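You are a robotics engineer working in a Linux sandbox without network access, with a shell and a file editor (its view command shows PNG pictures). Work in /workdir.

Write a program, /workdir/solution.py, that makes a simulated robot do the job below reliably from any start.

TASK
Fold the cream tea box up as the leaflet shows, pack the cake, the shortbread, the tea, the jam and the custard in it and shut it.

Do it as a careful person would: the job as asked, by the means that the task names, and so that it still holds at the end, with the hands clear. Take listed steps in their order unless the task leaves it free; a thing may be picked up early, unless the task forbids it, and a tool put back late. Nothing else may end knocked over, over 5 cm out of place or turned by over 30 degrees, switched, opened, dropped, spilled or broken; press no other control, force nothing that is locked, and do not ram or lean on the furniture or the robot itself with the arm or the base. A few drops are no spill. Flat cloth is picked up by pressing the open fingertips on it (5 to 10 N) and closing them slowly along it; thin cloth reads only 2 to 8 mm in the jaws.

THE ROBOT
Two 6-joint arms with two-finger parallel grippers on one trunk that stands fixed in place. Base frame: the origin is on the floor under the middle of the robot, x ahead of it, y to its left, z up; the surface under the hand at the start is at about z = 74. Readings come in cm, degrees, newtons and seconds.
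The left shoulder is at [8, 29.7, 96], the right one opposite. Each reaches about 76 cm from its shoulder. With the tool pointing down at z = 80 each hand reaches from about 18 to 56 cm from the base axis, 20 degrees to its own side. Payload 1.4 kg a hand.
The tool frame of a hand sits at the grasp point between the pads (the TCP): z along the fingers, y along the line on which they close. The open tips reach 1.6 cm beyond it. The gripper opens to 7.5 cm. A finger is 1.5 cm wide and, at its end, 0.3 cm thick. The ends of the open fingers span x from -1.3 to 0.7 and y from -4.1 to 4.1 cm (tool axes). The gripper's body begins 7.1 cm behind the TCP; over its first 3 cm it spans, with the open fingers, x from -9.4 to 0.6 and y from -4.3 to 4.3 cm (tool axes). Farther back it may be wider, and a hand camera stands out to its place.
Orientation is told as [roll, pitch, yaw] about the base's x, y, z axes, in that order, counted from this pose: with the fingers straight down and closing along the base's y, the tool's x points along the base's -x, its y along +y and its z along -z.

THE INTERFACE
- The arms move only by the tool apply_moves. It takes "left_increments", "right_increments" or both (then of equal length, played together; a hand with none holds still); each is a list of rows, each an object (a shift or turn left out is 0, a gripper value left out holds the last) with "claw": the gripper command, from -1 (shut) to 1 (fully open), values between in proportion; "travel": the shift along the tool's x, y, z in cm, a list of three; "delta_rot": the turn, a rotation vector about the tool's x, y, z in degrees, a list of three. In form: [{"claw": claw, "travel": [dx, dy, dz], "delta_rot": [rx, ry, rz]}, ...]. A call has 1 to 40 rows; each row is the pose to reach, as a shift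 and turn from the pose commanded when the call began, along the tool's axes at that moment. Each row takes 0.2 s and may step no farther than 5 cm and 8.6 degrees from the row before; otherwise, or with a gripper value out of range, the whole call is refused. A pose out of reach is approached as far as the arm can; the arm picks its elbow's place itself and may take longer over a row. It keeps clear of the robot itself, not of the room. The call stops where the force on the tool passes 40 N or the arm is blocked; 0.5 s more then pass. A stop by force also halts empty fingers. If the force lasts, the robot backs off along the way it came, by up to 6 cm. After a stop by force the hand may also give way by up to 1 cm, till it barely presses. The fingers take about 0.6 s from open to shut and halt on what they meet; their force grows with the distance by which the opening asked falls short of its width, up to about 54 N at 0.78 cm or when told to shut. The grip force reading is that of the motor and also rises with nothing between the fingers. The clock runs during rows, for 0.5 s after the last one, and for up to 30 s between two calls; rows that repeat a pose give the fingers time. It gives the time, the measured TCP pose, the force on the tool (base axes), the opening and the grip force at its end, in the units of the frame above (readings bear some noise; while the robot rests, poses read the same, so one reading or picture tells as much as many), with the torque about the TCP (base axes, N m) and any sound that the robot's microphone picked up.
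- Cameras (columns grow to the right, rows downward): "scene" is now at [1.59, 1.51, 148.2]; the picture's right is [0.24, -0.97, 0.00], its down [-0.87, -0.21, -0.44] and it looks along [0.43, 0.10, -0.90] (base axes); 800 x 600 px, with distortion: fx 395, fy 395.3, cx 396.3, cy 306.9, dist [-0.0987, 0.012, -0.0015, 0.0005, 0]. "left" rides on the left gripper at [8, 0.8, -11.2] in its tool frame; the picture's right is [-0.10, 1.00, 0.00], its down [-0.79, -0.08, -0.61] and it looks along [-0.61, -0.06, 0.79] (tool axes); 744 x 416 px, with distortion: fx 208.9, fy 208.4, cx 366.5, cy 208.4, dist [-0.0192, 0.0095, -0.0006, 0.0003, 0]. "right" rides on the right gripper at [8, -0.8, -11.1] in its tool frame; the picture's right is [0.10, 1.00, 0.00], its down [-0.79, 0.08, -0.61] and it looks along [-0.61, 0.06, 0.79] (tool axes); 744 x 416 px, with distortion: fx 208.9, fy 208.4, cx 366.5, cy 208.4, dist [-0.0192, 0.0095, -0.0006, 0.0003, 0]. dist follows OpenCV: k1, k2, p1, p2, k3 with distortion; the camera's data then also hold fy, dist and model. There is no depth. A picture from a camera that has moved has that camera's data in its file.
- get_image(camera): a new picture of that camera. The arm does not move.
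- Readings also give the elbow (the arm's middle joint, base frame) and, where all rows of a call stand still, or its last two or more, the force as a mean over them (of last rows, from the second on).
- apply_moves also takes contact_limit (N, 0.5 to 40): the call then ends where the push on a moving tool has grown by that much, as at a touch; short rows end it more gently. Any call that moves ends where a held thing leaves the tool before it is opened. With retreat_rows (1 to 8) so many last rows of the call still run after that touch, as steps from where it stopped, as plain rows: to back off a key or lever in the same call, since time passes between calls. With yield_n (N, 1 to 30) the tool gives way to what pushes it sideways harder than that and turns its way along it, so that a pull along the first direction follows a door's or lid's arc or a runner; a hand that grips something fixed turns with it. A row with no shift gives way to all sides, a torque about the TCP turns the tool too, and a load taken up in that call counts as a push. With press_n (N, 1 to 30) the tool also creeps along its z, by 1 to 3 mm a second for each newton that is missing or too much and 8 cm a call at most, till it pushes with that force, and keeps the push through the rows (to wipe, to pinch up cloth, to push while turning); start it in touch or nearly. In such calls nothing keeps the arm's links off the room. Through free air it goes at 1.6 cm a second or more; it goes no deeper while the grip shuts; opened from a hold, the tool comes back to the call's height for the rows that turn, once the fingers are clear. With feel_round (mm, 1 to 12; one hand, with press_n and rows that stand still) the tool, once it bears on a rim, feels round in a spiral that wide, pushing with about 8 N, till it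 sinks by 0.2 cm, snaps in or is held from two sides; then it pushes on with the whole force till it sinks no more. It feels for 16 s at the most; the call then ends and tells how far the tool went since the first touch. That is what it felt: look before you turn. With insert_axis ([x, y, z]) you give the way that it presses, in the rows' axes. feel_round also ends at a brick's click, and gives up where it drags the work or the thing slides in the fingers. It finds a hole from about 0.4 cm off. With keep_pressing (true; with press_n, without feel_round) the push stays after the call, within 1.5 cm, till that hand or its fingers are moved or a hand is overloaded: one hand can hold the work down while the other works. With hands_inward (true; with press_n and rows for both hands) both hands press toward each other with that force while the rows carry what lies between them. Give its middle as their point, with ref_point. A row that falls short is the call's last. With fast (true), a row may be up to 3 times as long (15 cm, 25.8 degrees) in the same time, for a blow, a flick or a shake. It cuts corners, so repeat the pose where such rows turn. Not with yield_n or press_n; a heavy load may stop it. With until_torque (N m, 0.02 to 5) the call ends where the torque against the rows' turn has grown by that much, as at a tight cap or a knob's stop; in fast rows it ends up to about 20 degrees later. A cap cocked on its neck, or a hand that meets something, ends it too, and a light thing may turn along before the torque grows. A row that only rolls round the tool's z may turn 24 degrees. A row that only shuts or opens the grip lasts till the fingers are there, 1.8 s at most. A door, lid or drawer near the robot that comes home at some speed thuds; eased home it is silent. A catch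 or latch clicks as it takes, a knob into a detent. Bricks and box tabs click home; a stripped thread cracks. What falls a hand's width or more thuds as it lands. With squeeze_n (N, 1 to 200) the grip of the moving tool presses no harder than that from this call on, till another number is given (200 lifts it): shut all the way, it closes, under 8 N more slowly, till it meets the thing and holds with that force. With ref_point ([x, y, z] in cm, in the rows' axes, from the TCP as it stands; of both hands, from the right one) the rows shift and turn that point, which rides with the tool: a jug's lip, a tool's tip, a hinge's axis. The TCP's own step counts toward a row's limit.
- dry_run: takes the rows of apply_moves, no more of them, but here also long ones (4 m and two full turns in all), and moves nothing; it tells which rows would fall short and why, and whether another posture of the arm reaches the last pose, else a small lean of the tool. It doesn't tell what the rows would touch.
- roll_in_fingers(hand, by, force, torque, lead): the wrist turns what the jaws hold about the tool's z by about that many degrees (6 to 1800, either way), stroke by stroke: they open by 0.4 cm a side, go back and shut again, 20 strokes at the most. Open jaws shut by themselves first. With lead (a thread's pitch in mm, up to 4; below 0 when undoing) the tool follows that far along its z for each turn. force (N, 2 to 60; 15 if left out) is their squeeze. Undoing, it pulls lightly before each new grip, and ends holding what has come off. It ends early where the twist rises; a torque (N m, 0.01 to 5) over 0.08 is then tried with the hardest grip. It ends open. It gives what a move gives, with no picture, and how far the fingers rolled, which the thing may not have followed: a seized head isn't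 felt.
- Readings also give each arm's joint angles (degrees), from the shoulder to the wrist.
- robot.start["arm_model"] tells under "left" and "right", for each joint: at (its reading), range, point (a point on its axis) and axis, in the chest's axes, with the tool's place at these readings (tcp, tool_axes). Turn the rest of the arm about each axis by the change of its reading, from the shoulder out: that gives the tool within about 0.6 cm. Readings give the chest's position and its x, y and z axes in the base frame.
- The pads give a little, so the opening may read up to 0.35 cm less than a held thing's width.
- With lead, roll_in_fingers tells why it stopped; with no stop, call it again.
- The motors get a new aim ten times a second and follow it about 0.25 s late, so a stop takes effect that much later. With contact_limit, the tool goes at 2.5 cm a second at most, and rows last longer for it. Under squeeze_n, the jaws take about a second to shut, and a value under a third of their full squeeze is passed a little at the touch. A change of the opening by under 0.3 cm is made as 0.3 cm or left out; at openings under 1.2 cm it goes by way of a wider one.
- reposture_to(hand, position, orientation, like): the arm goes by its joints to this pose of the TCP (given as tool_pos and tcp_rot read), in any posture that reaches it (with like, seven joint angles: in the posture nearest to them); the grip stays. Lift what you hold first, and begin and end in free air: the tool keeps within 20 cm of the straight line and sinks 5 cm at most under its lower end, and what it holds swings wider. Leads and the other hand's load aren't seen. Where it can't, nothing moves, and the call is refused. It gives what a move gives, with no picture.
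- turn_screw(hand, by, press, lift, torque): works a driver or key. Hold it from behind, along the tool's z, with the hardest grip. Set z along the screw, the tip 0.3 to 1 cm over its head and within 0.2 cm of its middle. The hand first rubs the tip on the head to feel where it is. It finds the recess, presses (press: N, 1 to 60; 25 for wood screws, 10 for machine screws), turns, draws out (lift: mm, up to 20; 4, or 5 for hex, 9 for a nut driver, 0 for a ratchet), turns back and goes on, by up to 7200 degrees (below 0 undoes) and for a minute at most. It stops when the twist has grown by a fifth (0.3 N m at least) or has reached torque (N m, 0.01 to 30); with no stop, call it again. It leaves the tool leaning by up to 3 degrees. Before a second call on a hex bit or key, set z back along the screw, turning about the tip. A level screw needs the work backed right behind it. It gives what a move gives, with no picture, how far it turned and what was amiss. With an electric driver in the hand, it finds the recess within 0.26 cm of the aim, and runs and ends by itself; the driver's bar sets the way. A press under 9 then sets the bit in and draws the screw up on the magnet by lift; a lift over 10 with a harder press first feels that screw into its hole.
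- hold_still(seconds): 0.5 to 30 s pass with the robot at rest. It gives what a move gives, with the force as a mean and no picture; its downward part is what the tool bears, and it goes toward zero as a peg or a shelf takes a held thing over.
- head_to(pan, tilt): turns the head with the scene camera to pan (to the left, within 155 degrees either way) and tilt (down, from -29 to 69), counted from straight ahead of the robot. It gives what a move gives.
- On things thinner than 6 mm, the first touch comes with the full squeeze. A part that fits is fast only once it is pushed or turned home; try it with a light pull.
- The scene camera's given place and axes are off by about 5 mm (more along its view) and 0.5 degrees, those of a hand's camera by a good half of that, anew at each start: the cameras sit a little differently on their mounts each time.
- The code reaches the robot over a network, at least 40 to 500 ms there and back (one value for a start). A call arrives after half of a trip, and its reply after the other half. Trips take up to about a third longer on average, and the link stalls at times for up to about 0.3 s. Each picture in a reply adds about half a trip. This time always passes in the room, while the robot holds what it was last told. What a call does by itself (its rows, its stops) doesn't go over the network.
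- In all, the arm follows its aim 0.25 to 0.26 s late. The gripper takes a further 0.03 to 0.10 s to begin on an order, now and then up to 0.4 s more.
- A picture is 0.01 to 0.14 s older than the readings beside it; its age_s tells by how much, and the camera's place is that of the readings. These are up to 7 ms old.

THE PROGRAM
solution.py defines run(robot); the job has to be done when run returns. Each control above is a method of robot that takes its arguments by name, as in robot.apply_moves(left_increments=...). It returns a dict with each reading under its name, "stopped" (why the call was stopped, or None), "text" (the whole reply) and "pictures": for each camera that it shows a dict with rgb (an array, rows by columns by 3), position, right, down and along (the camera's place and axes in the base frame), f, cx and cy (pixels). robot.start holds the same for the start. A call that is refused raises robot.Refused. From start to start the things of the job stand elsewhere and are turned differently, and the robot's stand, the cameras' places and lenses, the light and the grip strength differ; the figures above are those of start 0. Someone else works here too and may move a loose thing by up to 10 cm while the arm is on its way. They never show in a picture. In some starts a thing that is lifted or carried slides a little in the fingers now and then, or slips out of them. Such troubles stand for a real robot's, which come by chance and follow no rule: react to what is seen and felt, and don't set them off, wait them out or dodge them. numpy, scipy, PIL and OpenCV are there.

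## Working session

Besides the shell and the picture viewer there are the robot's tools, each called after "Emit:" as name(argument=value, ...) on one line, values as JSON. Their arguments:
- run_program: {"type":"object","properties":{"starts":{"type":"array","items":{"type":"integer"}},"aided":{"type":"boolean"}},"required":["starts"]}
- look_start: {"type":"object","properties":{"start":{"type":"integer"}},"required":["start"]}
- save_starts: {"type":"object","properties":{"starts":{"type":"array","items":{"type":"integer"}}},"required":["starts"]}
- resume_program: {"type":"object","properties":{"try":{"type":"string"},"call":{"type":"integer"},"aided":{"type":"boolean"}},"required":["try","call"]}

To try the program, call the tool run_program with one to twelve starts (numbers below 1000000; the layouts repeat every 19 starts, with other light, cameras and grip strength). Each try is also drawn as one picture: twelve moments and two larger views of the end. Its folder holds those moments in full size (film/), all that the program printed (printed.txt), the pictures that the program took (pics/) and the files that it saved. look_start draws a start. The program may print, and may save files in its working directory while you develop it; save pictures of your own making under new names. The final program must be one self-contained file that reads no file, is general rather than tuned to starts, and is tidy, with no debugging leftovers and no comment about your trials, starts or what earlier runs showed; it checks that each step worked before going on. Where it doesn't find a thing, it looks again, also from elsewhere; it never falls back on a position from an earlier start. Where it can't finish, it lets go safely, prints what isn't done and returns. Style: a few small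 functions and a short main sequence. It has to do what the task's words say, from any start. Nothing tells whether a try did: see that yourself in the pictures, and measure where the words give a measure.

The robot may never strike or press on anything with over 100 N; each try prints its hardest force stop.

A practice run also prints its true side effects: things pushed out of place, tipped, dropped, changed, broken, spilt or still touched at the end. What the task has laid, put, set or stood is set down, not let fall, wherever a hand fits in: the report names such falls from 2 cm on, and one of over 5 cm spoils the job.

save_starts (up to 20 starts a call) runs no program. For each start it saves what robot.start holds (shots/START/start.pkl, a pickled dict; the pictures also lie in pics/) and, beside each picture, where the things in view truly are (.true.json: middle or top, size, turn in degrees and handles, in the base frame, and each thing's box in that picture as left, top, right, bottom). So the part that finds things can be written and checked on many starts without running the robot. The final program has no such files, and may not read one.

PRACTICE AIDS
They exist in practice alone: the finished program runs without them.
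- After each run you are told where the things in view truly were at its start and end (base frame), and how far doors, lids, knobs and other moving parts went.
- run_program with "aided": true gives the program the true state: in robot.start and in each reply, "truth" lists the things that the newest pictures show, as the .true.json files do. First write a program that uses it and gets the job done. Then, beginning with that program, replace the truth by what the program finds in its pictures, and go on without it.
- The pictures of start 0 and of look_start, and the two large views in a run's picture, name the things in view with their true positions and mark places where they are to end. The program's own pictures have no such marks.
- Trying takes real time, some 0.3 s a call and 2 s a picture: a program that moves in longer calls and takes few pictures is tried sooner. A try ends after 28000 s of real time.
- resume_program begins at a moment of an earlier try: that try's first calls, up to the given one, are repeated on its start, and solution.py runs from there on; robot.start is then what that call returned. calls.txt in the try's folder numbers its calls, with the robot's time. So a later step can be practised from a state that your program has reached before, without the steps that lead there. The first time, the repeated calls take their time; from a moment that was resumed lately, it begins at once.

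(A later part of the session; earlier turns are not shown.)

```bash
cd /workdir; wc -l src/*.py; cat src/a_geo.py
```

```text
  214 src/a_geo.py
  494 src/b_see.py
  238 src/c_move.py
  338 src/d_prep.py
   28 src/dbg.py
  135 src/dev.py
  343 src/e_fold.py
   86 src/f_pack.py
   16 src/g_main.py
 1892 total
"""Folds the cream tea box, packs it and shuts it.

Lengths are in cm. The box's own frame has its origin on the table under the middle of the
floor panel, with X toward the box's left side, Y toward its front wall and Z up.
"""
import itertools
import re
from typing import NamedTuple

import cv2
import numpy as np
from scipy.spatial.transform import Rotation

TABLE = 74.0
CARD = 0.3
X_AXIS, Y_AXIS, Z_AXIS = np.eye(3)
DOWN = -Z_AXIS
OPEN = 7.5
TIP = np.array([0, 0, 1.6])


class GiveUp(Exception):
    """The job can't be finished."""


class Stopped(Exception):
    """A move was stopped or could not be followed."""


# ---------------------------------------------------------------- geometry

def unit(v):
    v = np.asarray(v, float)
    return v / np.linalg.norm(v, axis=-1, keepdims=True)


def turn(rotvec):
    """The rotation matrix of a rotation vector in radians."""
    angle = np.sqrt(rotvec[0] ** 2 + rotvec[1] ** 2 + rotvec[2] ** 2)
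    if angle < 1e-9:
        return np.eye(3)
    x, y, z = np.asarray(rotvec) / angle
    k = np.array([[0, -z, y], [z, 0, -x], [-y, x, 0]])
    return np.eye(3) + np.sin(angle) * k + (1 - np.cos(angle)) * k @ k


def spin(axis, degrees):
    return turn(np.asarray(axis, float) * np.radians(degrees))


def rotvec_of(matrix):
    return Rotation.from_matrix(matrix).as_rotvec()


def frame(z, x):
    """Tool axes with the fingers along z and the camera's side as near to x as can be."""
    z = unit(z)
    x = unit(x - z * np.dot(x, z))
    return np.c_[x, np.cross(z, x), z]


def tool_axes(roll_pitch_yaw):
    return Rotation.from_euler('xyz', roll_pitch_yaw, degrees=True).as_matrix() @ np.diag([-1., 1, -1])


class Chain:
    """One arm's kinematics."""
    JOINTS = [0, 1, 3, 4, 5, 6]

    def __init__(self, start, side):
        model, chest = start['arm_model'][side], np.round(start['chest position'], 1)
        self.home = np.radians(model['at'])[self.JOINTS]
        self.low, self.high = np.radians(model['range'])[self.JOINTS].T
        self.points = np.array(model['point'])[self.JOINTS] + chest
        self.axes = unit(np.array(model['axis'])[self.JOINTS])
        self.tcp = np.array(model['tcp']) + chest
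        self.tool = Rotation.from_matrix(np.array(model['tool_axes']).T).as_matrix()

    def forward(self, q):
        """The TCP, the tool's axes, and a point on and the axis of each joint."""
        rot, shift, points, axes = np.eye(3), np.zeros(3), [], []
        for point, axis, angle in zip(self.points, self.axes, q - self.home):
            points.append(rot @ point + shift)
            axes.append(rot @ axis)
            rot = rot @ turn(axis * angle)
            shift = points[-1] - rot @ point
        return rot @ self.tcp + shift, rot @ self.tool, np.array(points), np.array(axes)

    def guess(self, pos, rot):
        """Joint angles from which to seek a pose."""
        out = pos - rot @ [4.4, 0, 18] - self.points[0]
        q = np.r_[np.arctan2(out[1], out[0]) * self.axes[0, 2], np.radians([30, 70, 80, 90, 0])]
        _, tool, _, axes = self.forward(q)
        q[5] = np.arctan2(np.cross(tool[:, 0], rot[:, 0]) @ axes[5], tool[:, 0] @ rot[:, 0])
        return q

    def inverse(self, pos, rot, q, error):
        """The joint angles near q for a pose of the TCP, and by how much they miss it."""
        for _ in range(40):
            tcp, tool, points, axes = self.forward(q)
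            miss = np.r_[pos - tcp, 20 * rotvec_of(rot @ tool.T)]
            if np.abs(miss).max() < 0.005:
                break
            jac = np.c_[np.cross(axes, tcp - points), 20 * axes].T
            step = np.linalg.solve(jac.T @ jac + 0.05 * np.eye(6), jac.T @ miss)
            q = np.clip(q + step * min(1, 0.4 / np.abs(step).max()), self.low + error, self.high + error)
        return q, np.abs(miss).max()


def block(xs, ys, zs):
    return np.array([(x, y, z) for x in xs for y in ys for z in zs], float)


def hand_shape(opening):
    """The corners of the hand's convex parts, in tool axes."""
    parts = []
    for sign in (1, -1):
        blade = np.vstack([block((-0.6, 0.6), (0, 0.3), [1.6]), block((-3.4, 0.6), (0, 1.4), [-1.6]),
                           block((-5.6, 0.6), (0, 2.6), [-3.8]), block((-5.6, 0.6), (0, 3.0), [-5.5])])
        root = np.vstack([block((-9.4, 0.6), (0, 3.6), (-7.1, -5.4)), block([-5.6], (0, 2.6), [-3.8])])
        parts += [(part + [0, opening / 2, 0]) * [1, sign, 1] for part in (blade, root)]
    return parts + [block((-9.4, 0.6), (-4.3, 4.3), (-10.1, -7.1)), block((-7.6, -1.4), (-3, 3), (-20, -10.1)),
                    block((-1.4, 10), (-2.2, 2.2), (-14.2, -10.6))]


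# ---------------------------------------------------------------- the blank

def both_halves(half):
    return half + [(-x, y) for x, y in half[::-1]]


def blank_panels():
    """For each panel: its parent, a point on its crease, the way out from there, its outline."""
    panels = {
        'floor': (None, (0, 0), (0, 0), both_halves([(9.65, -8.15), (9.65, 8.15)])),
        'front': ('floor', (0, 8.15), (0, 1), both_halves([(9.65, 8.15), (9.7, 13.46)])),
        'top': ('front', (0, 13.46), (0, 1), both_halves([(9.4, 13.46), (9.4, 14.13)])),
        'inner': ('top', (0, 14.13), (0, 1), both_halves(
            [(9.35, 14.13), (9.1, 19.1), (6.9, 19.1), (6.8, 19.4), (3.6, 19.4), (3.5, 19.1)])),
        'back': ('floor', (0, -8.15), (0, -1), both_halves([(9.6, -8.15), (9.6, -13.46)])),
        'lid': ('back', (0, -13.46), (0, -1), both_halves([(9.2, -13.46), (9.2, -28.76)])),
        'flap': ('lid', (0, -28.76), (0, -1), both_halves([(8.75, -28.76), (7.55, -33.25)]))}
    side = [(9.65, -7.82), (14.97, -7.82), (14.97, 7.82), (9.65, 7.82)]
    ear = [(9.95, 7.82), (14.8, 7.82), (14.8, 11.9), (13.75, 13.65), (9.95, 13.65)]
    wing = [(9.2, -14.1), (10.2, -14.4), (11.2, -15.2), (12.4, -16.7), (13.7, -19.1), (13.7, -26.4), (9.2, -28.1)]
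    for s, name in ((1, 'left'), (-1, 'right')):
        panels[name + ' side'] = ('floor', (s * 9.65, 0), (s, 0), np.array(side) * [s, 1])
        panels[name + ' front ear'] = (name + ' side', (0, 7.82), (0, 1), np.array(ear) * [s, 1])
        panels[name + ' back ear'] = (name + ' side', (0, -7.82), (0, -1), np.array(ear) * [s, -1])
        panels[name + ' wing'] = ('lid', (s * 9.2, 0), (s, 0), np.array(wing) * [s, 1])
    return panels


class Blank:
    """The card as hinged panels, with the edges and lines that a camera can see on it."""
    PANELS = blank_panels()
    NAMES = list(PANELS)
    SCALE, CORNER = 20, np.array([-18, -36])

    def __init__(self):
        self.labels = np.full((58 * self.SCALE, 36 * self.SCALE), -1, np.int16)
        self.moved_by = np.eye(len(self.NAMES), dtype=bool)
        edges = []
        lines = [(0, (s * 3.7, 7.45), (s * 7.0, 7.45)) for s in (1, -1)]
        for i, (parent, point, out, outline) in enumerate(self.PANELS.values()):
            outline = np.array(outline, float)
            cv2.fillPoly(self.labels, [np.int32((outline - self.CORNER) * self.SCALE)], i)
            edges += [(i, a, b) for a, b in zip(outline, np.roll(outline, -1, 0))]
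            if parent:
                self.moved_by[i] |= self.moved_by[self.NAMES.index(parent)]
                if self.NAMES[i] not in ('top', 'inner'):
                    lines.append((i, *outline[np.abs((outline - point) @ out) < 0.01]))
        samples = [(i, is_line, *point, *unit(np.subtract(b, a)))
                   for is_line, group in enumerate((edges, lines)) for i, a, b in group
                   for point in self.along(np.array(a), np.array(b))]
        samples = np.array(samples)
        self.panel, self.is_line = samples[:, 0].astype(int), samples[:, 1] > 0
        self.point, self.tangent = (np.c_[samples[:, k:k + 2], np.zeros(len(samples))] for k in (2, 4))
        aside = np.cross(self.tangent, Z_AXIS)
        left, right = (self.label_at((self.point + k * aside)[:, :2]) < 0 for k in (0.12, -0.12))
        self.cut_face = aside * (left * 1.0 - right)[:, None]

    @staticmethod
    def along(a, b):
        count = int(np.linalg.norm(b - a) / 0.7)
        return [a + (b - a) * (k + 0.5) / count for k in range(count)]

    def place(self, pose, angles):
        """Each panel's rotation and shift from the flat drawing, and its crease's point and axis."""
        rots, shifts = [turn(Z_AXIS * pose[2])], [np.array([pose[0], pose[1], TABLE + CARD / 2])]
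        pivots, axes = [shifts[0]], [Z_AXIS]
        for (parent, point, out, _), angle in zip(list(self.PANELS.values())[1:], angles):
            k, point, axis = self.NAMES.index(parent), np.array([*point, 0]), np.array([out[1], -out[0], 0])
            pivots.append(rots[k] @ point + shifts[k])
            axes.append(rots[k] @ axis)
            rots.append(rots[k] @ turn(axis * angle))
            shifts.append(pivots[-1] - rots[-1] @ point)
        return np.array(rots), np.array(shifts), np.array(pivots), np.array(axes)

    def label_at(self, flat):
        cells = np.clip((flat - self.CORNER) * self.SCALE, 0, np.array(self.labels.shape[::-1]) - 1).astype(int)
        return self.labels[cells[..., 1], cells[..., 0]]

    def cast(self, rots, shifts, eye, rays):
        """The first panel on each ray (-1 for none), and how far away it is."""
        starts = np.einsum('pji,pj->pi', rots, eye - shifts)[:, None]
        rays = rays @ rots
        far = -starts[..., 2] / np.where(np.abs(rays[..., 2]) < 1e-6, 1e-6, rays[..., 2])
        labels = self.label_at(starts[..., :2] + rays[..., :2] * far[..., None])
        far[(labels != np.arange(len(rots))[:, None]) | (far < 0)] = np.inf
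        return np.where(np.isfinite(far.min(0)), far.argmin(0), -1), far.min(0)


BLANK = Blank()
```

```bash
cd /workdir; cat src/b_see.py
```

```text
# ---------------------------------------------------------------- cameras

class Camera:
    """A picture with its camera's lens and place."""

    def __init__(self, picture):
        self.rgb = picture['rgb']
        self.smooth = cv2.GaussianBlur(self.rgb.astype(np.float32), (0, 0), 0.6) + 4
        self.lens = np.array([[picture['f'], 0, picture['cx']], [0, picture['fy'], picture['cy']], [0, 0, 1]])
        self.dist = np.array(picture['dist'], float)
        self.eye = np.array(picture['position'], float)
        self.rot = Rotation.from_matrix(np.c_[picture['right'], picture['down'], picture['along']]).as_matrix()

    def project(self, points):
        """Pixels of points; those far outside the view get -1000."""
        local = (points - self.eye) @ self.rot
        x, y = (local[..., k] / np.maximum(local[..., 2], 0.01) for k in (0, 1))
        (k1, k2, p1, p2, _), r2 = self.dist, x * x + y * y
        gain = 1 + k1 * r2 + k2 * r2 * r2
        uv = np.stack([x * gain + 2 * p1 * x * y + p2 * (r2 + 2 * x * x),
                       y * gain + 2 * p2 * x * y + p1 * (r2 + 2 * y * y)], -1)
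        uv = uv * np.diag(self.lens)[:2] + self.lens[:2, 2]
        return np.where((r2 < 1.5 * (self.lens[0, 2] ** 2 + self.lens[1, 2] ** 2) / self.lens[0, 0] ** 2)[..., None],
                        uv, -1000)

    def rays(self, uv):
        flat = cv2.undistortPoints(np.asarray(uv, float).reshape(-1, 1, 2), self.lens, self.dist)[:, 0]
        return unit(np.c_[flat, np.ones(len(flat))]) @ self.rot.T

    def sample(self, image, uv, outside=0):
        uv = uv.astype(np.float32)
        return cv2.remap(image, uv[..., 0], uv[..., 1], cv2.INTER_LINEAR, borderValue=(outside,) * 3)

    def outline(self, corners):
        """The convex hull in the picture of the part of a convex body that is in view."""
        middle = corners.mean(0)
        points = np.vstack([corners + (other - corners) * k for other in (middle, corners[::-1]) for k in (0, .25, .5)])
        uv = self.project(points)
        uv = uv[uv[:, 0] > -999]
        return cv2.convexHull(np.int32(uv)) if len(uv) > 2 else None


def window_mean(values, low, high):
    """Along axis 1, for each index, the mean of the values from low to high after it."""
    sums = np.cumsum(values, 1)
    index = np.arange(values.shape[1])
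    last = values.shape[1] - 1
    return (sums[:, np.clip(index + high, 0, last)] - sums[:, np.clip(index + low - 1, 0, last)]) / (high - low + 1)


class Edges:
    """The box's edges as one camera should see them, and where they are found in its picture."""
    OUTLINE, FOLD, LINE, CUT = range(4)
    WORTH = np.array([1, 0.25, 0.4, 1])

    def __init__(self, camera, placed, panels):
        self.camera = camera
        rots, shifts = placed[:2]
        rot = rots[BLANK.panel]
        points = np.einsum('nij,nj->ni', rot, BLANK.point) + shifts[BLANK.panel]
        tangent, normal = np.einsum('nij,nj->ni', rot, BLANK.tangent), rot[:, :, 2]
        sight, distance = unit(points - camera.eye), np.linalg.norm(points - camera.eye, axis=1)
        across = unit(np.cross(sight, tangent))
        aside = across * (3 * distance / camera.lens[0, 0] + 0.1)[:, None]
        (left, left_far), (right, right_far), (_, far) = (
            BLANK.cast(rots, shifts, camera.eye, unit(points + k * aside - camera.eye)) for k in (-1, 1, 0))
        flip = (right == BLANK.panel) & (left != BLANK.panel) | (left < 0)
        across[flip] *= -1
        inside, outside = np.where(flip, right, left), np.where(flip, left, right)
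        bend = np.abs((rots[inside, :, 2] * rots[outside, :, 2]).sum(1))
        facing = -(sight * normal).sum(1)
        cut = (np.einsum('nij,nj->ni', rot, BLANK.cut_face) * sight).sum(1) < -0.35
        self.kind = np.select([BLANK.is_line, outside < 0, cut], [self.LINE, self.OUTLINE, self.CUT], self.FOLD)
        apart = (bend < 0.85) | (np.maximum(left_far, right_far) > distance + 1.5)
        good = np.choose(self.kind, [inside >= 0, apart, (outside >= 0) & (bend > 0.97) & (facing > 0.3), apart])
        good &= (far > distance - 0.5) & (np.minimum(left_far, right_far) > distance - 2.5)
        face = np.choose(self.kind, [np.sign((across * normal).sum(1)), np.sign(facing), np.sign(facing), 0])
        points = points + normal * face[:, None] * CARD / 2
        uv = camera.project(points)
        along = camera.project(points + 0.01 * tangent) - uv
        good &= (camera.sample(camera.free, uv[None])[0] > 0.99) & (np.linalg.norm(along, axis=1) > 0.01)
        good &= panels[BLANK.panel]
        self.kind, self.panel, self.points, self.uv = self.kind[good], BLANK.panel[good], points[good], uv[good]
        self.along = along[good] * 100
        self.normal = unit(self.along[:, ::-1] * [1, -1])
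        slopes = np.stack([((camera.project(self.points + 0.01 * axis) - self.uv) * self.normal).sum(1) * 100
                           for axis in np.eye(3)], 1)
        sign = np.sign((slopes * across[good]).sum(1))[:, None]
        self.normal, self.slopes = self.normal * sign, slopes * sign
        self.scale = np.linalg.norm(np.cross(self.slopes, normal[good]), axis=1)
        self.apart = (self.uv - self.uv[:, None]) @ [1, 1j] / (self.normal @ [1, 1j])[:, None]

    def scores(self, reach):
        """Offsets across each edge in pixels, and how well the picture shows that edge there."""
        offsets = np.arange(-reach - 7, reach + 7.1, 0.5)
        uv = self.uv[:, None] + offsets[None, :, None] * self.normal[:, None]
        colour = sum(self.camera.sample(self.camera.smooth, uv + k * self.along[:, None], 1)
                     for k in (-0.2, 0, 0.2)) / 3
        free = self.camera.sample(self.camera.free, uv)
        light, tint = colour[..., 2], np.log(colour[..., 0] / colour[..., 2])
        before, after = window_mean(light, -4, -1), window_mean(light, 1, 4)
        step = (before - after) / np.maximum(window_mean(light, -8, 8), 5)
        wood = window_mean(tint, 2, 6) - window_mean(tint, -6, -2)
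        outline = step * np.clip(wood / 0.2, 0.15, 1) / 0.25
        valleys = []
        for half in (2, 4):
            core = np.maximum(window_mean(light, -half // 2, half // 2), 5)
            sides = np.stack([window_mean(light, -3 * half, -2 * half), window_mean(light, 2 * half, 3 * half)])
            valleys.append((0.7 * sides.min(0) + 0.3 * sides.max(0)) / core - 1)
        line = np.where(self.scale[:, None] > 9, valleys[1], valleys[0])
        brown = window_mean(tint, -2, 2) - np.maximum(window_mean(tint, -12, -8), window_mean(tint, 8, 12))
        cut = line * np.clip(brown / 0.1, 0, 1) / 0.15
        score = np.choose(self.kind[:, None], [outline, np.abs(step) / 0.08, line / 0.03, np.maximum(cut, np.abs(step) / 0.2)])
        score[window_mean(free, -6, 6) < 0.99] = 0
        return offsets[14:-14], score[:, 14:-14]

    def search(self, reach):
        """For each edge its offset in pixels and the trust in that. Inner edges keep away from the outline."""
        offsets, score = self.scores(int(reach.max()) + 1)
        peak = (score >= np.roll(score, 1, 1)) & (score >= np.roll(score, -1, 1))
        rival = (np.abs(self.apart.imag) < 0.5 * np.linalg.norm(self.along, axis=1)[:, None]) & (self.kind == self.OUTLINE)
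        halfway = 0.5 * self.apart.real * rival * (self.kind != self.OUTLINE)[:, None]
        low, high = (np.minimum(reach, np.where(k * halfway > 0.5, k * halfway, 99).min(1)) for k in (-1, 1))
        peak &= (-low[:, None] <= offsets) & (offsets <= high[:, None])
        merit = peak * np.minimum(score, 3 + 0.05 * score) * np.exp(-(offsets / reach[:, None]) ** 2)
        rows, best = np.arange(len(score)), np.clip(merit.argmax(1), 1, len(offsets) - 2)
        low, mid, high = (score[rows, best + k] for k in (-1, 0, 1))
        found = offsets[best] + 0.25 * np.clip((high - low) / np.maximum(2 * mid - low - high, 1e-6), -1, 1)
        trust = np.clip(mid - 0.6, 0, 1) * peak[rows, best] * self.WORTH[self.kind]
        return found, trust * ((self.WORTH[self.kind] == 1) | (reach < 12))


# ---------------------------------------------------------------- what is known of the scene

ALL_PANELS = np.ones(len(BLANK.NAMES), bool)
WOOD_COLOUR = (-0.1, -0.18, -1), (0.12, 0.25, 1)
MISS, WOOD = 0.4, 1


class Belief:
    """A Kalman filter over the box's place, its creases, the cameras' mounts and the joints' errors."""
    POSE, ANGLES, HEAD = slice(0, 3), slice(3, 17), slice(17, 23)
    MOUNT = {'left': slice(23, 29), 'right': slice(29, 35)}
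    OFFSET = {'left': slice(35, 41), 'right': slice(41, 47)}
    PLAY = {'left': slice(47, 53), 'right': slice(53, 59)}
    PLAY_SPREAD = np.radians([0.15, 0.15, 0.2, 0.4, 0.4, 0.4])

    def __init__(self, start):
        self.chains = {side: Chain(start, side) for side in ('left', 'right')}
        self.x = np.zeros(59)
        spread = np.r_[20, 20, 1, [0.003] * 14, 0.5, 0.5, 0.8, [0.009] * 3, [0.3, 0.3, 0.5, .005, .005, .005] * 2,
                       np.radians([1.2, 1.2, 1.5, 2.5, 2.5, 2] * 2), self.PLAY_SPREAD, self.PLAY_SPREAD]
        self.cov = np.diag(spread ** 2)
        self.readings, self.joints, self.loose = start, {}, np.ones(14)
        self.note(start)

    def note(self, reply):
        """Takes in new readings. What was known of a joint's play fades as that joint turns."""
        self.readings = reply
        for side in self.chains:
            q = np.radians(reply[side + '_joint angles'])[Chain.JOINTS]
            keep = np.exp(-np.linalg.norm(q - self.joints.get(side, q)) / 0.6)
            part, self.joints[side] = self.PLAY[side], q
            self.x[part] *= keep
            self.cov[part] *= keep
            self.cov[:, part] *= keep
            self.cov[part, part] += np.diag(self.PLAY_SPREAD ** 2 * (1 - keep ** 2))

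    def loosen(self, index, spread):
        index = np.arange(len(self.x))[index]
        self.cov[index, index] += np.square(spread)

    def relocate(self, pose):
        self.x[self.POSE], self.cov[self.POSE], self.cov[:, self.POSE] = pose, 0, 0
        self.loosen(self.POSE, [1.2, 1.2, 0.04])

    def joint_error(self, side):
        return self.x[self.OFFSET[side]] + self.x[self.PLAY[side]]

    def arm(self, side):
        return self.chains[side].forward(self.joints[side] + self.joint_error(side))

    def placed(self):
        return BLANK.place(self.x[self.POSE], self.x[self.ANGLES])

    def box(self):
        """The box frame's origin and axes."""
        return np.array([self.x[0], self.x[1], TABLE]), turn(Z_AXIS * self.x[2])

    def angle(self, name):
        return np.degrees(self.x[2 + BLANK.NAMES.index(name)])

    def expect(self, name, degrees, spread):
        k = 2 + BLANK.NAMES.index(name)
        self.x[k], self.cov[k], self.cov[:, k] = np.radians(degrees), 0, 0
        self.cov[k, k] = np.radians(spread) ** 2

    def lock(self, names):
        """Takes in that some creases are held at a right angle for good."""
        for name in names:
            self.expect(name, 90, 0.3)
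            self.loose[BLANK.NAMES.index(name) - 1] = 0

    def view(self, name, picture):
        """The camera of a picture, put where it is believed to be, with a mask of what the arms leave free."""
        camera = Camera(picture)
        camera.name, camera.told = name, (camera.eye, camera.rot)
        if name != 'scene':
            tcp, tool = np.array(self.readings[name + '_tool_pos']), tool_axes(self.readings[name + '_tcp_rot'])
            camera.told = tool.T @ (camera.eye - tcp), tool.T @ camera.rot
        self.seat(camera)
        covered = np.zeros(camera.rgb.shape[:2], np.uint8)
        for side in self.chains:
            tcp, tool, joints, _ = self.arm(side)
            parts = [part @ tool.T + tcp for part in hand_shape(self.readings[side + '_opening'])]
            if side == name:
                parts.pop()
            else:
                ball = 4.6 * unit(block(*[(-1, 1)] * 3))
                ball = np.vstack([ball, 4.6 * np.eye(3), -4.6 * np.eye(3)]) * 1.2
                parts += [np.vstack([joints[a] + ball, joints[b] + ball]) for a, b in ((1, 2), (2, 3), (3, 4), (4, 5))]
            for hull in map(camera.outline, parts):
                if hull is not None:
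                    cv2.fillConvexPoly(covered, hull, 1)
        camera.free = 1 - cv2.dilate(covered, np.ones((5, 5), np.uint8)).astype(np.float32)
        return camera

    def seat(self, camera):
        eye, rot = camera.told
        mount = self.x[self.HEAD if camera.name == 'scene' else self.MOUNT[camera.name]]
        camera.eye, camera.rot = eye + rot @ mount[:3], rot @ turn(mount[3:])
        if camera.name != 'scene':
            tcp, tool = self.arm(camera.name)[:2]
            camera.eye, camera.rot = tcp + tool @ camera.eye, tool @ camera.rot

    def camera_jacobian(self, camera, points, slopes):
        """How fixed points' places in the picture (along the slopes) change with the state."""
        jac = np.zeros((len(points), len(self.x)))
        mount = self.HEAD if camera.name == 'scene' else self.MOUNT[camera.name]
        jac[:, mount] = -np.c_[slopes @ camera.rot, np.cross(points - camera.eye, slopes) @ camera.rot]
        if camera.name != 'scene':
            _, _, joints, axes = self.arm(camera.name)
            about = -(np.cross(points[:, None] - joints, slopes[:, None]) * axes).sum(2)
            jac[:, self.OFFSET[camera.name]] = jac[:, self.PLAY[camera.name]] = about
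        return jac

    def edge_jacobian(self, edges, placed):
        jac = self.camera_jacobian(edges.camera, edges.points, edges.slopes)
        about = (np.cross(edges.points[:, None] - placed[2], edges.slopes[:, None]) * placed[3]).sum(2)
        jac[:, :2], jac[:, 2:17] = edges.slopes[:, :2], about * BLANK.moved_by[edges.panel]
        return jac

    def fit(self, cameras, panels=ALL_PANELS):
        """Fits the state to pictures of some panels. Returns the share of their outline that was found."""
        prior, information, cov = self.x.copy(), np.linalg.inv(self.cov), self.cov
        for shrink in (1, 0.8, 0.5, 0.3, 0.15, 0.07, 0):
            placed, rows = self.placed(), []
            for camera in cameras:
                self.seat(camera)
                edges = Edges(camera, placed, panels)
                if len(edges.kind):
                    jac = self.edge_jacobian(edges, placed)
                    reach = 3 + shrink * np.minimum(2.5 * np.sqrt(((jac @ self.cov) * jac).sum(1)), 40)
                    rows.append((jac, reach, *edges.search(reach), edges.kind))
            if not rows:
                return 0
            jac, reach, found, trust, kind = (np.concatenate(part) for part in zip(*rows))
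            step = np.zeros(len(prior))
            for width in (2, 1, 0.5, 0.3, 0.2, 0.2):
                weight = trust / (1 + ((found - jac @ step) / (width * reach + 0.3)) ** 2) ** 2 / 1.2 ** 2
                cov = np.linalg.inv(information + jac.T @ (jac * weight[:, None]))
                step = cov @ (jac.T @ (weight * found) - information @ (self.x - prior))
            self.x += step
        self.cov = (cov + cov.T) / 2
        for camera in cameras:
            self.seat(camera)
        hit = (trust > 0.3) & (np.abs(found - jac @ step) < 1.5)
        return hit[kind == Edges.OUTLINE].mean() if (kind == Edges.OUTLINE).any() else 0

    def agreement(self, camera, wood):
        """How far a picture bears out the box's edges, less the card that is expected on rays which meet bare wood."""
        placed = self.placed()
        edges, covered = Edges(camera, placed, ALL_PANELS), BLANK.cast(*placed[:2], camera.eye, wood)[0] >= 0
        if not len(edges.kind):
            return 0
        scale = np.linalg.norm(edges.slopes, axis=1)
        reach, apart = 1.5 + 0.3 * scale, edges.apart
        crowd = ((np.abs(apart.real) < reach[:, None]) * np.maximum(1 - np.abs(apart.imag) / scale[:, None], 0)).sum(1)
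        found, trust = edges.search(reach)
        return ((trust * np.exp(-(found / reach) ** 2) - MISS * Edges.WORTH[edges.kind]) / crowd).sum() - WOOD * covered.sum()

    def bare_wood(self, camera):
        """Rays, about 1 cm apart, on which a picture shows the table round the box."""
        points = self.box()[0] + block(np.arange(-22., 28), np.arange(-40., 26), [0])
        uv, rays = camera.project(points)[None], unit(points - camera.eye)
        tint = np.log(camera.smooth[..., 0] / camera.smooth[..., 2])
        tint, free = (camera.sample(cv2.erode(image, np.ones((5, 5))), uv)[0] for image in (tint, camera.free))
        card = (free > 0.99) & (BLANK.cast(*self.placed()[:2], camera.eye, rays)[0] >= 0)
        return rays[(free > 0.99) & (tint > (np.percentile(tint[card], 35) + 0.45 if card.any() else np.inf))]

    def scan(self, cameras, names, guesses):
        """Fits the state to pictures, given only that some creases' angles are near one of many guesses."""
        if not names:
            return self.fit(cameras)
        creases = [BLANK.NAMES.index(name) for name in names]
        moved, cov = BLANK.moved_by[:, creases].any(1), self.cov.copy()
        self.fit(cameras, ~moved)
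        self.cov, merits, views = cov, [], [(camera, self.bare_wood(camera)) for camera in cameras]
        for guess in guesses:
            self.x[np.add(creases, 2)] = np.radians(guess)
            merits.append(sum(self.agreement(*view) for view in views))
        self.merits = merits
        for name, degrees in zip(names, np.atleast_1d(guesses[np.argmax(merits)])):
            self.expect(name, degrees, 3)
        return self.fit(cameras)

    def bears_out(self, cameras, names, guesses):
        """Fits the state to pictures, the head's first, seeking the box anew if it fits badly. False if that fails too."""
        before = self.x.copy(), self.cov.copy()
        fits = [(0.35, *before)]
        for anew in (False, True):
            self.x, self.cov = (part.copy() for part in before)
            if anew:
                self.seat(cameras[0])
                self.relocate(find_blank(cameras[0], self.x[self.ANGLES])[0])
            fits.append((self.scan(cameras, names, guesses) - 0.05 * anew, self.x, self.cov))
            if fits[-1][0] > 0.75:
                break
        self.share, self.x, self.cov = max(fits, key=lambda fit: fit[0])
        return self.share > 0.35

    def measure(self, jac, miss, noise):
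        """Takes in a measurement that is off its forecast by `miss`, unless that is past belief."""
        trust = np.linalg.inv(jac @ self.cov @ jac.T + noise ** 2 * np.eye(len(miss)))
        if miss @ trust @ miss < 12:
            gain = self.cov @ jac.T @ trust
            self.x += gain @ miss
            self.cov = self.cov - gain @ jac @ self.cov

    def fit_fingertips(self, camera):
        """Fits a hand camera's mount to where it sees its own open fingertips against the card."""
        tcp, tool = self.arm(camera.name)[:2]
        for sign in (1, -1):
            self.seat(camera)
            point = tcp + tool @ (FINGERTIP_MARK * [1, sign, 1])
            uv = camera.project(point)
            seen = fingertip_pixel(camera, uv)
            if seen is None:
                continue
            slopes = np.stack([camera.project(point + 0.01 * axis) - uv for axis in np.eye(3)], 1) * 100
            jac = self.camera_jacobian(camera, np.array([point, point]), slopes)
            jac[:, self.OFFSET[camera.name]] = jac[:, self.PLAY[camera.name]] = 0
            self.measure(jac, seen - uv, 0.8)

    def fit_touch(self, side, height):
        """Takes in that the shut fingertips are at a height."""
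        tcp, tool, joints, axes = self.arm(side)
        tip, jac = tcp + tool @ TIP, np.zeros((1, len(self.x)))
        jac[0, self.OFFSET[side]] = jac[0, self.PLAY[side]] = np.cross(axes, tip - joints)[:, 2]
        self.measure(jac, np.array([height - tip[2]]), 0.12)


FINGERTIP_MARK = np.array([0.45, 3.93, 1.35])


def fingertip_pixel(camera, near):
    """The middle of the last 20 square pixels of a dark fingertip, if it stands against an even, light ground."""
    u, v = np.round(near).astype(int)
    patch = camera.smooth[v - 18:v + 19, u - 20:u + 21, 1]
    dark, ground = np.percentile(patch, 3), np.median(patch[:20])
    if np.percentile(patch[:6], 5) < max(2 * dark, 0.8 * ground):
        return None
    cover = np.clip(((ground - patch) / (ground - dark) - 0.3) / 0.4, 0, 1)
    blobs = cv2.connectedComponents((cover > 0).astype(np.uint8))[1]
    cover *= blobs == blobs[-1, patch[-1].argmin()]
    area = cover.sum(1)
    cover *= np.clip((20 - np.cumsum(area) + area) / np.maximum(area, 1e-6), 0, 1)[:, None]
    rows, columns = np.mgrid[v - 18:v + 19, u - 20:u + 21]
    return np.array([(cover * columns).sum(), (cover * rows).sum()]) / cover.sum()


def table_grid(cell, height):
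    """Points over the table: rows run along the base's x from 0, columns along its y from -70."""
    x, y = np.mgrid[0:90:cell, -70:70:cell]
    return np.stack([x, y, np.full(x.shape, TABLE + height)], -1)


def table_map(camera, image, cell, height=CARD):
    """A picture redrawn from above."""
    return camera.sample(image, camera.project(table_grid(cell, height)))


def find_blank(camera, angles):
    """The place and turn of the blank, folded to some angles, and how well it matches there (up to 1)."""
    cell = 0.5
    colour, free = table_map(camera, camera.smooth, cell) + 1, table_map(camera, camera.free, cell)
    tint, light = np.log(colour[..., 0] / colour[..., 2]), np.log(colour[..., 2])
    brown = np.percentile(tint[free > 0.5], 88)
    dark = np.median(light[(tint > brown - 0.15) & (free > 0.5)])
    wood, card = tint > brown - 0.3, (tint < brown - 0.4) & (light > dark + 0.6)
    evidence = np.pad((card * 1.0 - wood) * free, 72).astype(np.float32)
    offsets, best = np.arange(-72, 73) * cell, (0, None)
    rays = unit(block(offsets + 37, offsets - 10, [TABLE + CARD]) - camera.eye)
    for degrees in range(-180, 180, 4):
        placed = BLANK.place((37, -10, np.radians(degrees)), angles)
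        shape = (BLANK.cast(*placed[:2], camera.eye, rays)[0] >= 0).astype(np.uint8).reshape(145, 145)
        rim, core = (op(shape, np.ones((7, 7), np.uint8)) for op in (cv2.dilate, cv2.erode))
        pattern = (2.0 * shape - rim - 0.8 * core).astype(np.float32)
        match = cv2.matchTemplate(evidence, pattern, cv2.TM_CCORR) / np.abs(pattern).sum()
        row, column = np.unravel_index(match.argmax(), match.shape)
        if match.max() > best[0]:
            best = match.max(), np.array([row * cell, column * cell - 70, np.radians(degrees)])
    return best[::-1]


# ---------------------------------------------------------------- the treats

class Treat(NamedTuple):
    """A treat's size, its place in the box, and the bounds of its colour as `against_wood` tells it."""
    name: str
    size: tuple
    berth: tuple
    low: tuple
    high: tuple

    def is_round(self):
        return self.size[0] == self.size[1]

    def rim(self):
        """Points round the footprint and their outward normals, as complex numbers."""
        if self.is_round():
            normals = np.exp(2j * np.pi * np.arange(28) / 28)
            return normals * self.size[0] / 2, normals
        normals, shares = np.repeat([1, 1j, -1, -1j], 7), np.tile(np.linspace(-0.8, 0.8, 7), 4)
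        square = normals * (1 + 1j * shares) / 2
        return square.real * self.size[0] + 1j * square.imag * self.size[1], normals


TREATS = [Treat('cake', (7.0, 4.0, 2.4), (3.7, -3.3), (0.05, -0.22, -2), (2, 2, 0.6)),
          Treat('shortbread', (6.6, 3.6, 2.0), (-4.0, -3.3), (-0.45, 0.2, -0.7), (0.03, 4, 3)),
          Treat('tea', (4.2, 5.0, 1.8), (-5.4, 2.5), (-4, -0.6, -1.5), (-0.58, 2, 3)),
          Treat('jam', (3.8, 3.8, 2.0), (-0.65, 2.7), (-0.06, -4, -3), (3, -0.33, 1)),
          Treat('custard', (4.6, 4.6, 2.4), (4.35, 2.5), (-0.55, -0.8, -0.35), (-0.1, -0.15, 3))]


def against_wood(camera):
    """Each pixel's log(red / green), log(green / blue) and log(green), less those of the table's wood."""
    red, green, blue = np.moveaxis(np.log(camera.smooth), -1, 0)
    colour, tint = np.stack([red - green, green - blue, green], -1), red - blue
    brown = np.percentile(tint[camera.free > 0.5], 88)
    return colour - np.median(colour[(np.abs(tint - brown) < 0.15) & (camera.free > 0.5)], 0)


def likeness(camera, low, high):
    """For each pixel, from 0 to 1, whether its colour lies within bounds."""
    colour = against_wood(camera)
    return np.clip(np.minimum(colour - low, high - colour).min(-1) / 0.06 + 0.5, 0, 1).astype(np.float32)


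def outline_match(camera, image, treat, poses, width):
    """For each pose, how much more of a treat's colour lies just inside its outline than just outside."""
    points, normals = (part * np.exp(1j * poses[:, 2:]) for part in treat.rim())
    points = points + poses[:, :1] + 1j * poses[:, 1:2]
    height = TABLE + treat.size[2] * (((points - complex(*camera.eye[:2])) / normals).real > 0)
    inside, outside = (camera.project(np.stack([p.real, p.imag, height], -1))
                       for p in (points - width * normals, points + width * normals))
    seen = camera.sample(camera.free, inside) * camera.sample(camera.free, outside)
    return ((camera.sample(image, inside) - camera.sample(image, outside)) * seen).mean(1)


def fit_treat(camera, image, treat, place):
    """How well a treat matches near a place (up to 1), and its place and turn there."""
    pose, steps = np.r_[place, np.pi / 2], np.linspace(-1, 1, 11)
    for reach, swing in ((2.4, 1.5), (0.6, 0.25), (0.2, 0.08)):
        poses = pose + block(steps * reach, steps * reach, [0] if treat.is_round() else steps * swing)
        pose = poses[sum(outline_match(camera, image, treat, poses, width) for width in (0.15, 0.5, 0.8)).argmax()]
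    return outline_match(camera, image, treat, pose[None], 0.7)[0], pose


def find_treat(camera, treat):
    """A treat's place and turn, or None if the picture doesn't show it clearly."""
    cell, image = 0.5, likeness(camera, treat.low, treat.high)
    plan, places = table_map(camera, image * camera.free, cell, treat.size[2]), table_grid(cell, 0)[..., :2]
    plan = cv2.morphologyEx(plan, cv2.MORPH_CLOSE, np.ones((3, 3)))
    inner, middle, outer = (cv2.blur(plan, (k, k)) * k * k for k in (7, 17, 23))
    blobs, fits = inner / 49 - (outer - middle) / 120 - (places[..., 0] < 14), []
    for _ in range(3):
        place = places[np.unravel_index(blobs.argmax(), blobs.shape)]
        fits.append(fit_treat(camera, image, treat, place))
        blobs[np.linalg.norm(places - place, axis=-1) < 4] = -9
    match, pose = max(fits, key=lambda fit: fit[0])
    return pose if match > 0.62 else None
```

```bash
cd /workdir; cat src/c_move.py
```

```text
# ---------------------------------------------------------------- motion

class Way(NamedTuple):
    """A waypoint: the tool's point `on` is to be at `point`, and to push with `force` there."""
    point: np.ndarray
    axes: np.ndarray
    opening: float = 0
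    on: np.ndarray = TIP
    force: np.ndarray = np.zeros(3)

    def tcp(self):
        return self.point - self.axes @ self.on

    def shifted(self, shift):
        return self._replace(point=self.point + shift)

    def pressing(self, newtons):
        return self._replace(force=-newtons * Z_AXIS)


class Hand:
    """Turns waypoints into rows, allowing for the joints' errors, friction and softness."""
    STIFFNESS = np.array([8000, 8000, 8000, 1800, 1600, 1600])
    FRICTION = np.radians([0.28, 1.05, 0.75, 0.7, 0.65, 0.62])

    def __init__(self, belief, side):
        self.belief, self.side, self.chain = belief, side, belief.chains[side]
        self.opening, self.sag, self.trim = OPEN, np.zeros(6), np.zeros(6)
        self.restart()

    def restart(self):
        """Plans on from the measured pose."""
        self.lose_track()
        self.aim = self.command = self.belief.joints[self.side]
        self.drag, self.torque = np.zeros(6), np.zeros(6)
        self.commit()

    def commit(self):
        """Notes that all that was planned has been played."""
        self.played = self.aim, self.command, self.drag, self.torque, self.opening

    def out_of_reach(self, way):
        """Drops what was planned and not played, and returns the exception that says why."""
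        self.aim, self.command, self.drag, self.torque, self.opening = self.played
        return Stopped(f'the {self.side} hand cannot reach {way.point.round()}')

    def lose_track(self):
        """The robot counts the next rows from about the measured pose."""
        self.sent, self.lost = (self.reading('tool_pos'), tool_axes(self.reading('tcp_rot')), self.opening), True

    def bridge(self, row):
        """Rows from the pose last sent to another row."""
        (pos, rot, _), (end, axes, opening) = self.sent, row
        swing = rotvec_of(rot.T @ axes)
        count = int(max(np.linalg.norm(end - pos) / 2, np.linalg.norm(swing) / 0.1)) + 1
        return [(pos + k * (end - pos), rot @ turn(swing * k), opening) for k in np.arange(1, count + 1) / count]

    def reading(self, name):
        return np.array(self.belief.readings[f'{self.side}_{name}'])

    def where(self, on=TIP):
        tcp, tool = self.belief.arm(self.side)[:2]
        return tcp + tool @ on

    def outward(self, point):
        return unit((point - self.chain.points[0]) * [1, 1, 0])

    def aimed(self):
        """The waypoint at which the hand is meant to be now."""
        tcp, tool = self.chain.forward(self.aim + self.belief.joint_error(self.side))[:2]
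        return Way(tcp + tool @ TIP, tool, self.opening)

    def solve(self, way, near=None):
        """The joint readings for a waypoint, or None where it is out of reach."""
        error = self.belief.joint_error(self.side)
        seed = self.chain.guess(way.tcp(), way.axes) if near is None else near + error
        q, miss = self.chain.inverse(way.tcp(), way.axes, seed, error)
        return q - error if miss < 0.3 else None

    def leaned(self, way):
        """A waypoint with the fingers leaning away from the shoulder by as much as the arm's reach demands."""
        out = self.outward(way.point)
        for lean in np.arange(0, 56, 2):
            leaning = way._replace(axes=spin(np.cross(DOWN, out), lean) @ way.axes)
            if self.solve(leaning.shifted(1.5 * out)) is not None:
                return leaning
        raise self.out_of_reach(way)

    def step(self, q, torque, opening, pace):
        """Rows that take the arm to the joint readings q, loaded with a torque."""
        self.drag = np.clip(self.drag + (q - self.aim) / 0.003, -1, 1)
        command = q + self.sag + self.trim + self.drag * self.FRICTION + torque / self.STIFFNESS
        command = np.clip(command, self.chain.low, self.chain.high)
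        for count in itertools.count(1):
            shares = np.linspace(0, 1, count + 1)
            poses = [self.chain.forward(self.command + k * (command - self.command))[:2] for k in shares]
            if all(np.linalg.norm(b[0] - a[0]) < pace and np.trace(a[1].T @ b[1]) > 1 + 2 * np.cos(0.14)
                   for a, b in zip(poses, poses[1:])):
                break
        rows = [(*pose, self.opening + k * (opening - self.opening)) for pose, k in zip(poses[1:], shares[1:])]
        self.aim, self.command, self.torque, self.opening = q, command, torque, opening
        return rows

    def rows(self, ways, pace=2.5):
        """Rows along straight lines through waypoints, each of about `pace` cm at the most."""
        rows = []
        for way in map(self.leaned, ways):
            now, torque = self.aimed(), self.torque
            start, swing = now.tcp() + now.axes @ way.on, rotvec_of(now.axes.T @ way.axes)
            count = int(max(np.linalg.norm(way.point - start) / pace, np.linalg.norm(swing) / 0.1,
                            abs(way.opening - now.opening) / 1.5)) + 1
            for k in np.arange(1, count + 1) / count:
                between = way._replace(point=start + k * (way.point - start), axes=now.axes @ turn(swing * k))
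                q = self.solve(between, self.aim)
                if q is None:
                    raise self.out_of_reach(way)
                joints, axes = self.chain.forward(q + self.belief.joint_error(self.side))[2:]
                load = (np.cross(between.point - joints, way.force) * axes).sum(1)
                rows += self.step(q, torque + k * (load - torque), now.opening + k * (way.opening - now.opening), 4.5)
        return rows

    def raised(self, way, height):
        """A waypoint lifted to a height over the table, and drawn in as far as the reach demands."""
        high = way.pressing(0).shifted(Z_AXIS * max(0, TABLE + height - way.point[2]))
        for pull in range(20):
            if self.solve(high.shifted((1.5 - pull) * self.outward(way.point))) is not None:
                return high.shifted(-pull * self.outward(way.point))
        raise self.out_of_reach(way)

    def travel(self, way, height):
        """Rows that rise to a height, swing across and come down to a waypoint."""
        self.trim, way = np.zeros(6), self.leaned(way)
        rows = self.rows([self.raised(self.aimed(), height)], 3.5)
        return rows + self.step(self.solve(self.raised(way, height)), np.zeros(6), way.opening, 4.5) + self.rows([way])

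    def correct(self):
        """Lets the next rows take out what the hand is off its aim."""
        joints = self.belief.joints[self.side]
        error = self.aim - joints
        self.trim = np.clip(self.trim + error * np.where(error * self.drag > 0, 0.9, 0.4), -0.03, 0.03)
        self.aim = joints

    def increments(self, rows):
        pos, rot, _ = self.sent
        return [{'claw': float(np.clip(2 * opening / OPEN - 1, -1, 1)), 'travel': (rot.T @ (p - pos)).tolist(),
                 'delta_rot': np.degrees(rotvec_of(rot.T @ r)).tolist()} for p, r, opening in rows]


class Rig:
    """The robot with both hands and all that is known of the scene."""

    def __init__(self, robot):
        self.robot, self.belief = robot, Belief(robot.start)
        self.left, self.right = self.hands = Hand(self.belief, 'left'), Hand(self.belief, 'right')
        self.clicks, self.treats = 0, {}

    def note(self, reply):
        self.belief.note(reply)
        self.clicks += sum(heard.count('click') for heard in re.findall('heard: .*', reply['text']))
        return reply

    def play(self, plans, **options):
        """Plays each hand's rows together, and goes on where the robot stops because something left a pinch."""
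        while any(plans.values()):
            length = min(40, max(map(len, plans.values())))
            part = {hand: (rows + (rows or [hand.sent])[-1:] * length)[:length] for hand, rows in plans.items()}
            reply = self.note(self.robot.apply_moves(
                **{hand.side + '_increments': hand.increments(rows) for hand, rows in part.items()}, **options))
            slip = re.search(r'row (\d+).*left the tool', reply['text'])
            if 'out of reach' in reply['text'] or reply['stopped'] and not slip:
                for hand in self.hands:
                    hand.restart()
                raise Stopped(reply['stopped'] or 'out of reach')
            done = int(slip[1]) if slip else length
            for hand, rows in part.items():
                hand.sent, plans[hand] = rows[done - 1], plans[hand][done:]
            for hand in self.hands if slip else ():
                row = hand.sent
                hand.lose_track()
                plans[hand] = hand.bridge(row) + plans.get(hand, [])
        for hand in plans:
            hand.commit()

    def move(self, hand, ways, pace=2.5, rest=0, **options):
        rows = hand.rows(ways, pace)
        self.play({hand: rows + rows[-1:] * rest}, **options)

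    def resync(self, hand):
        """Gives a hand in free air a pose outright, so that its rows count from a pose that is known."""
        position, orientation = hand.reading('tool_pos') + 0.5 * Z_AXIS, hand.reading('tcp_rot')
        self.note(self.robot.reposture_to(hand=hand.side, position=position.tolist(), orientation=orientation.tolist()))
        hand.restart()
        hand.sent, hand.lost = (position, tool_axes(orientation), hand.opening), False
        hand.command = hand.chain.inverse(*hand.sent[:2], hand.command, 0)[0]
        hand.commit()

    def rise(self, hand, height):
        self.move(hand, [hand.aimed(), hand.raised(hand.aimed(), height)])

    def go(self, hand, way, height=9):
        """Travels through free air, and learns there how far the joints sag."""
        if hand.lost:
            self.rise(hand, height)
            self.resync(hand)
        self.play({hand: hand.travel(way, height)})
        hand.sag += 0.25 * np.clip(hand.aim - self.belief.joints[hand.side], -0.02, 0.02)

    def settle(self, hand, way, within=0.25):
        """Brings the hand to a waypoint nearby, correcting until it is there."""
        for _ in range(4):
            if np.linalg.norm(way.point - hand.where(way.on)) < within:
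                break
            hand.correct()
            self.move(hand, [way], 1)

    def reach(self, hand, way, height=9):
        self.go(hand, way, height)
        self.settle(hand, way)

    def trace(self, hand, ways, each=2, pace=1.5, **options):
        """Follows waypoints closely, correcting after every few."""
        for first in range(0, len(ways), each):
            hand.correct()
            self.move(hand, ways[first:first + each], pace, **options)

    def wait(self, seconds):
        for left in np.arange(seconds, 0.4, -30):
            self.note(self.robot.hold_still(seconds=float(min(left, 30))))

    def picture(self, name):
        return self.belief.view(name, self.robot.get_image(camera=name)['pictures'][name])

    def spot(self, x, y, z=0):
        """A point given in the box's frame."""
        origin, axes = self.belief.box()
        return origin + axes @ [x, y, z]
```

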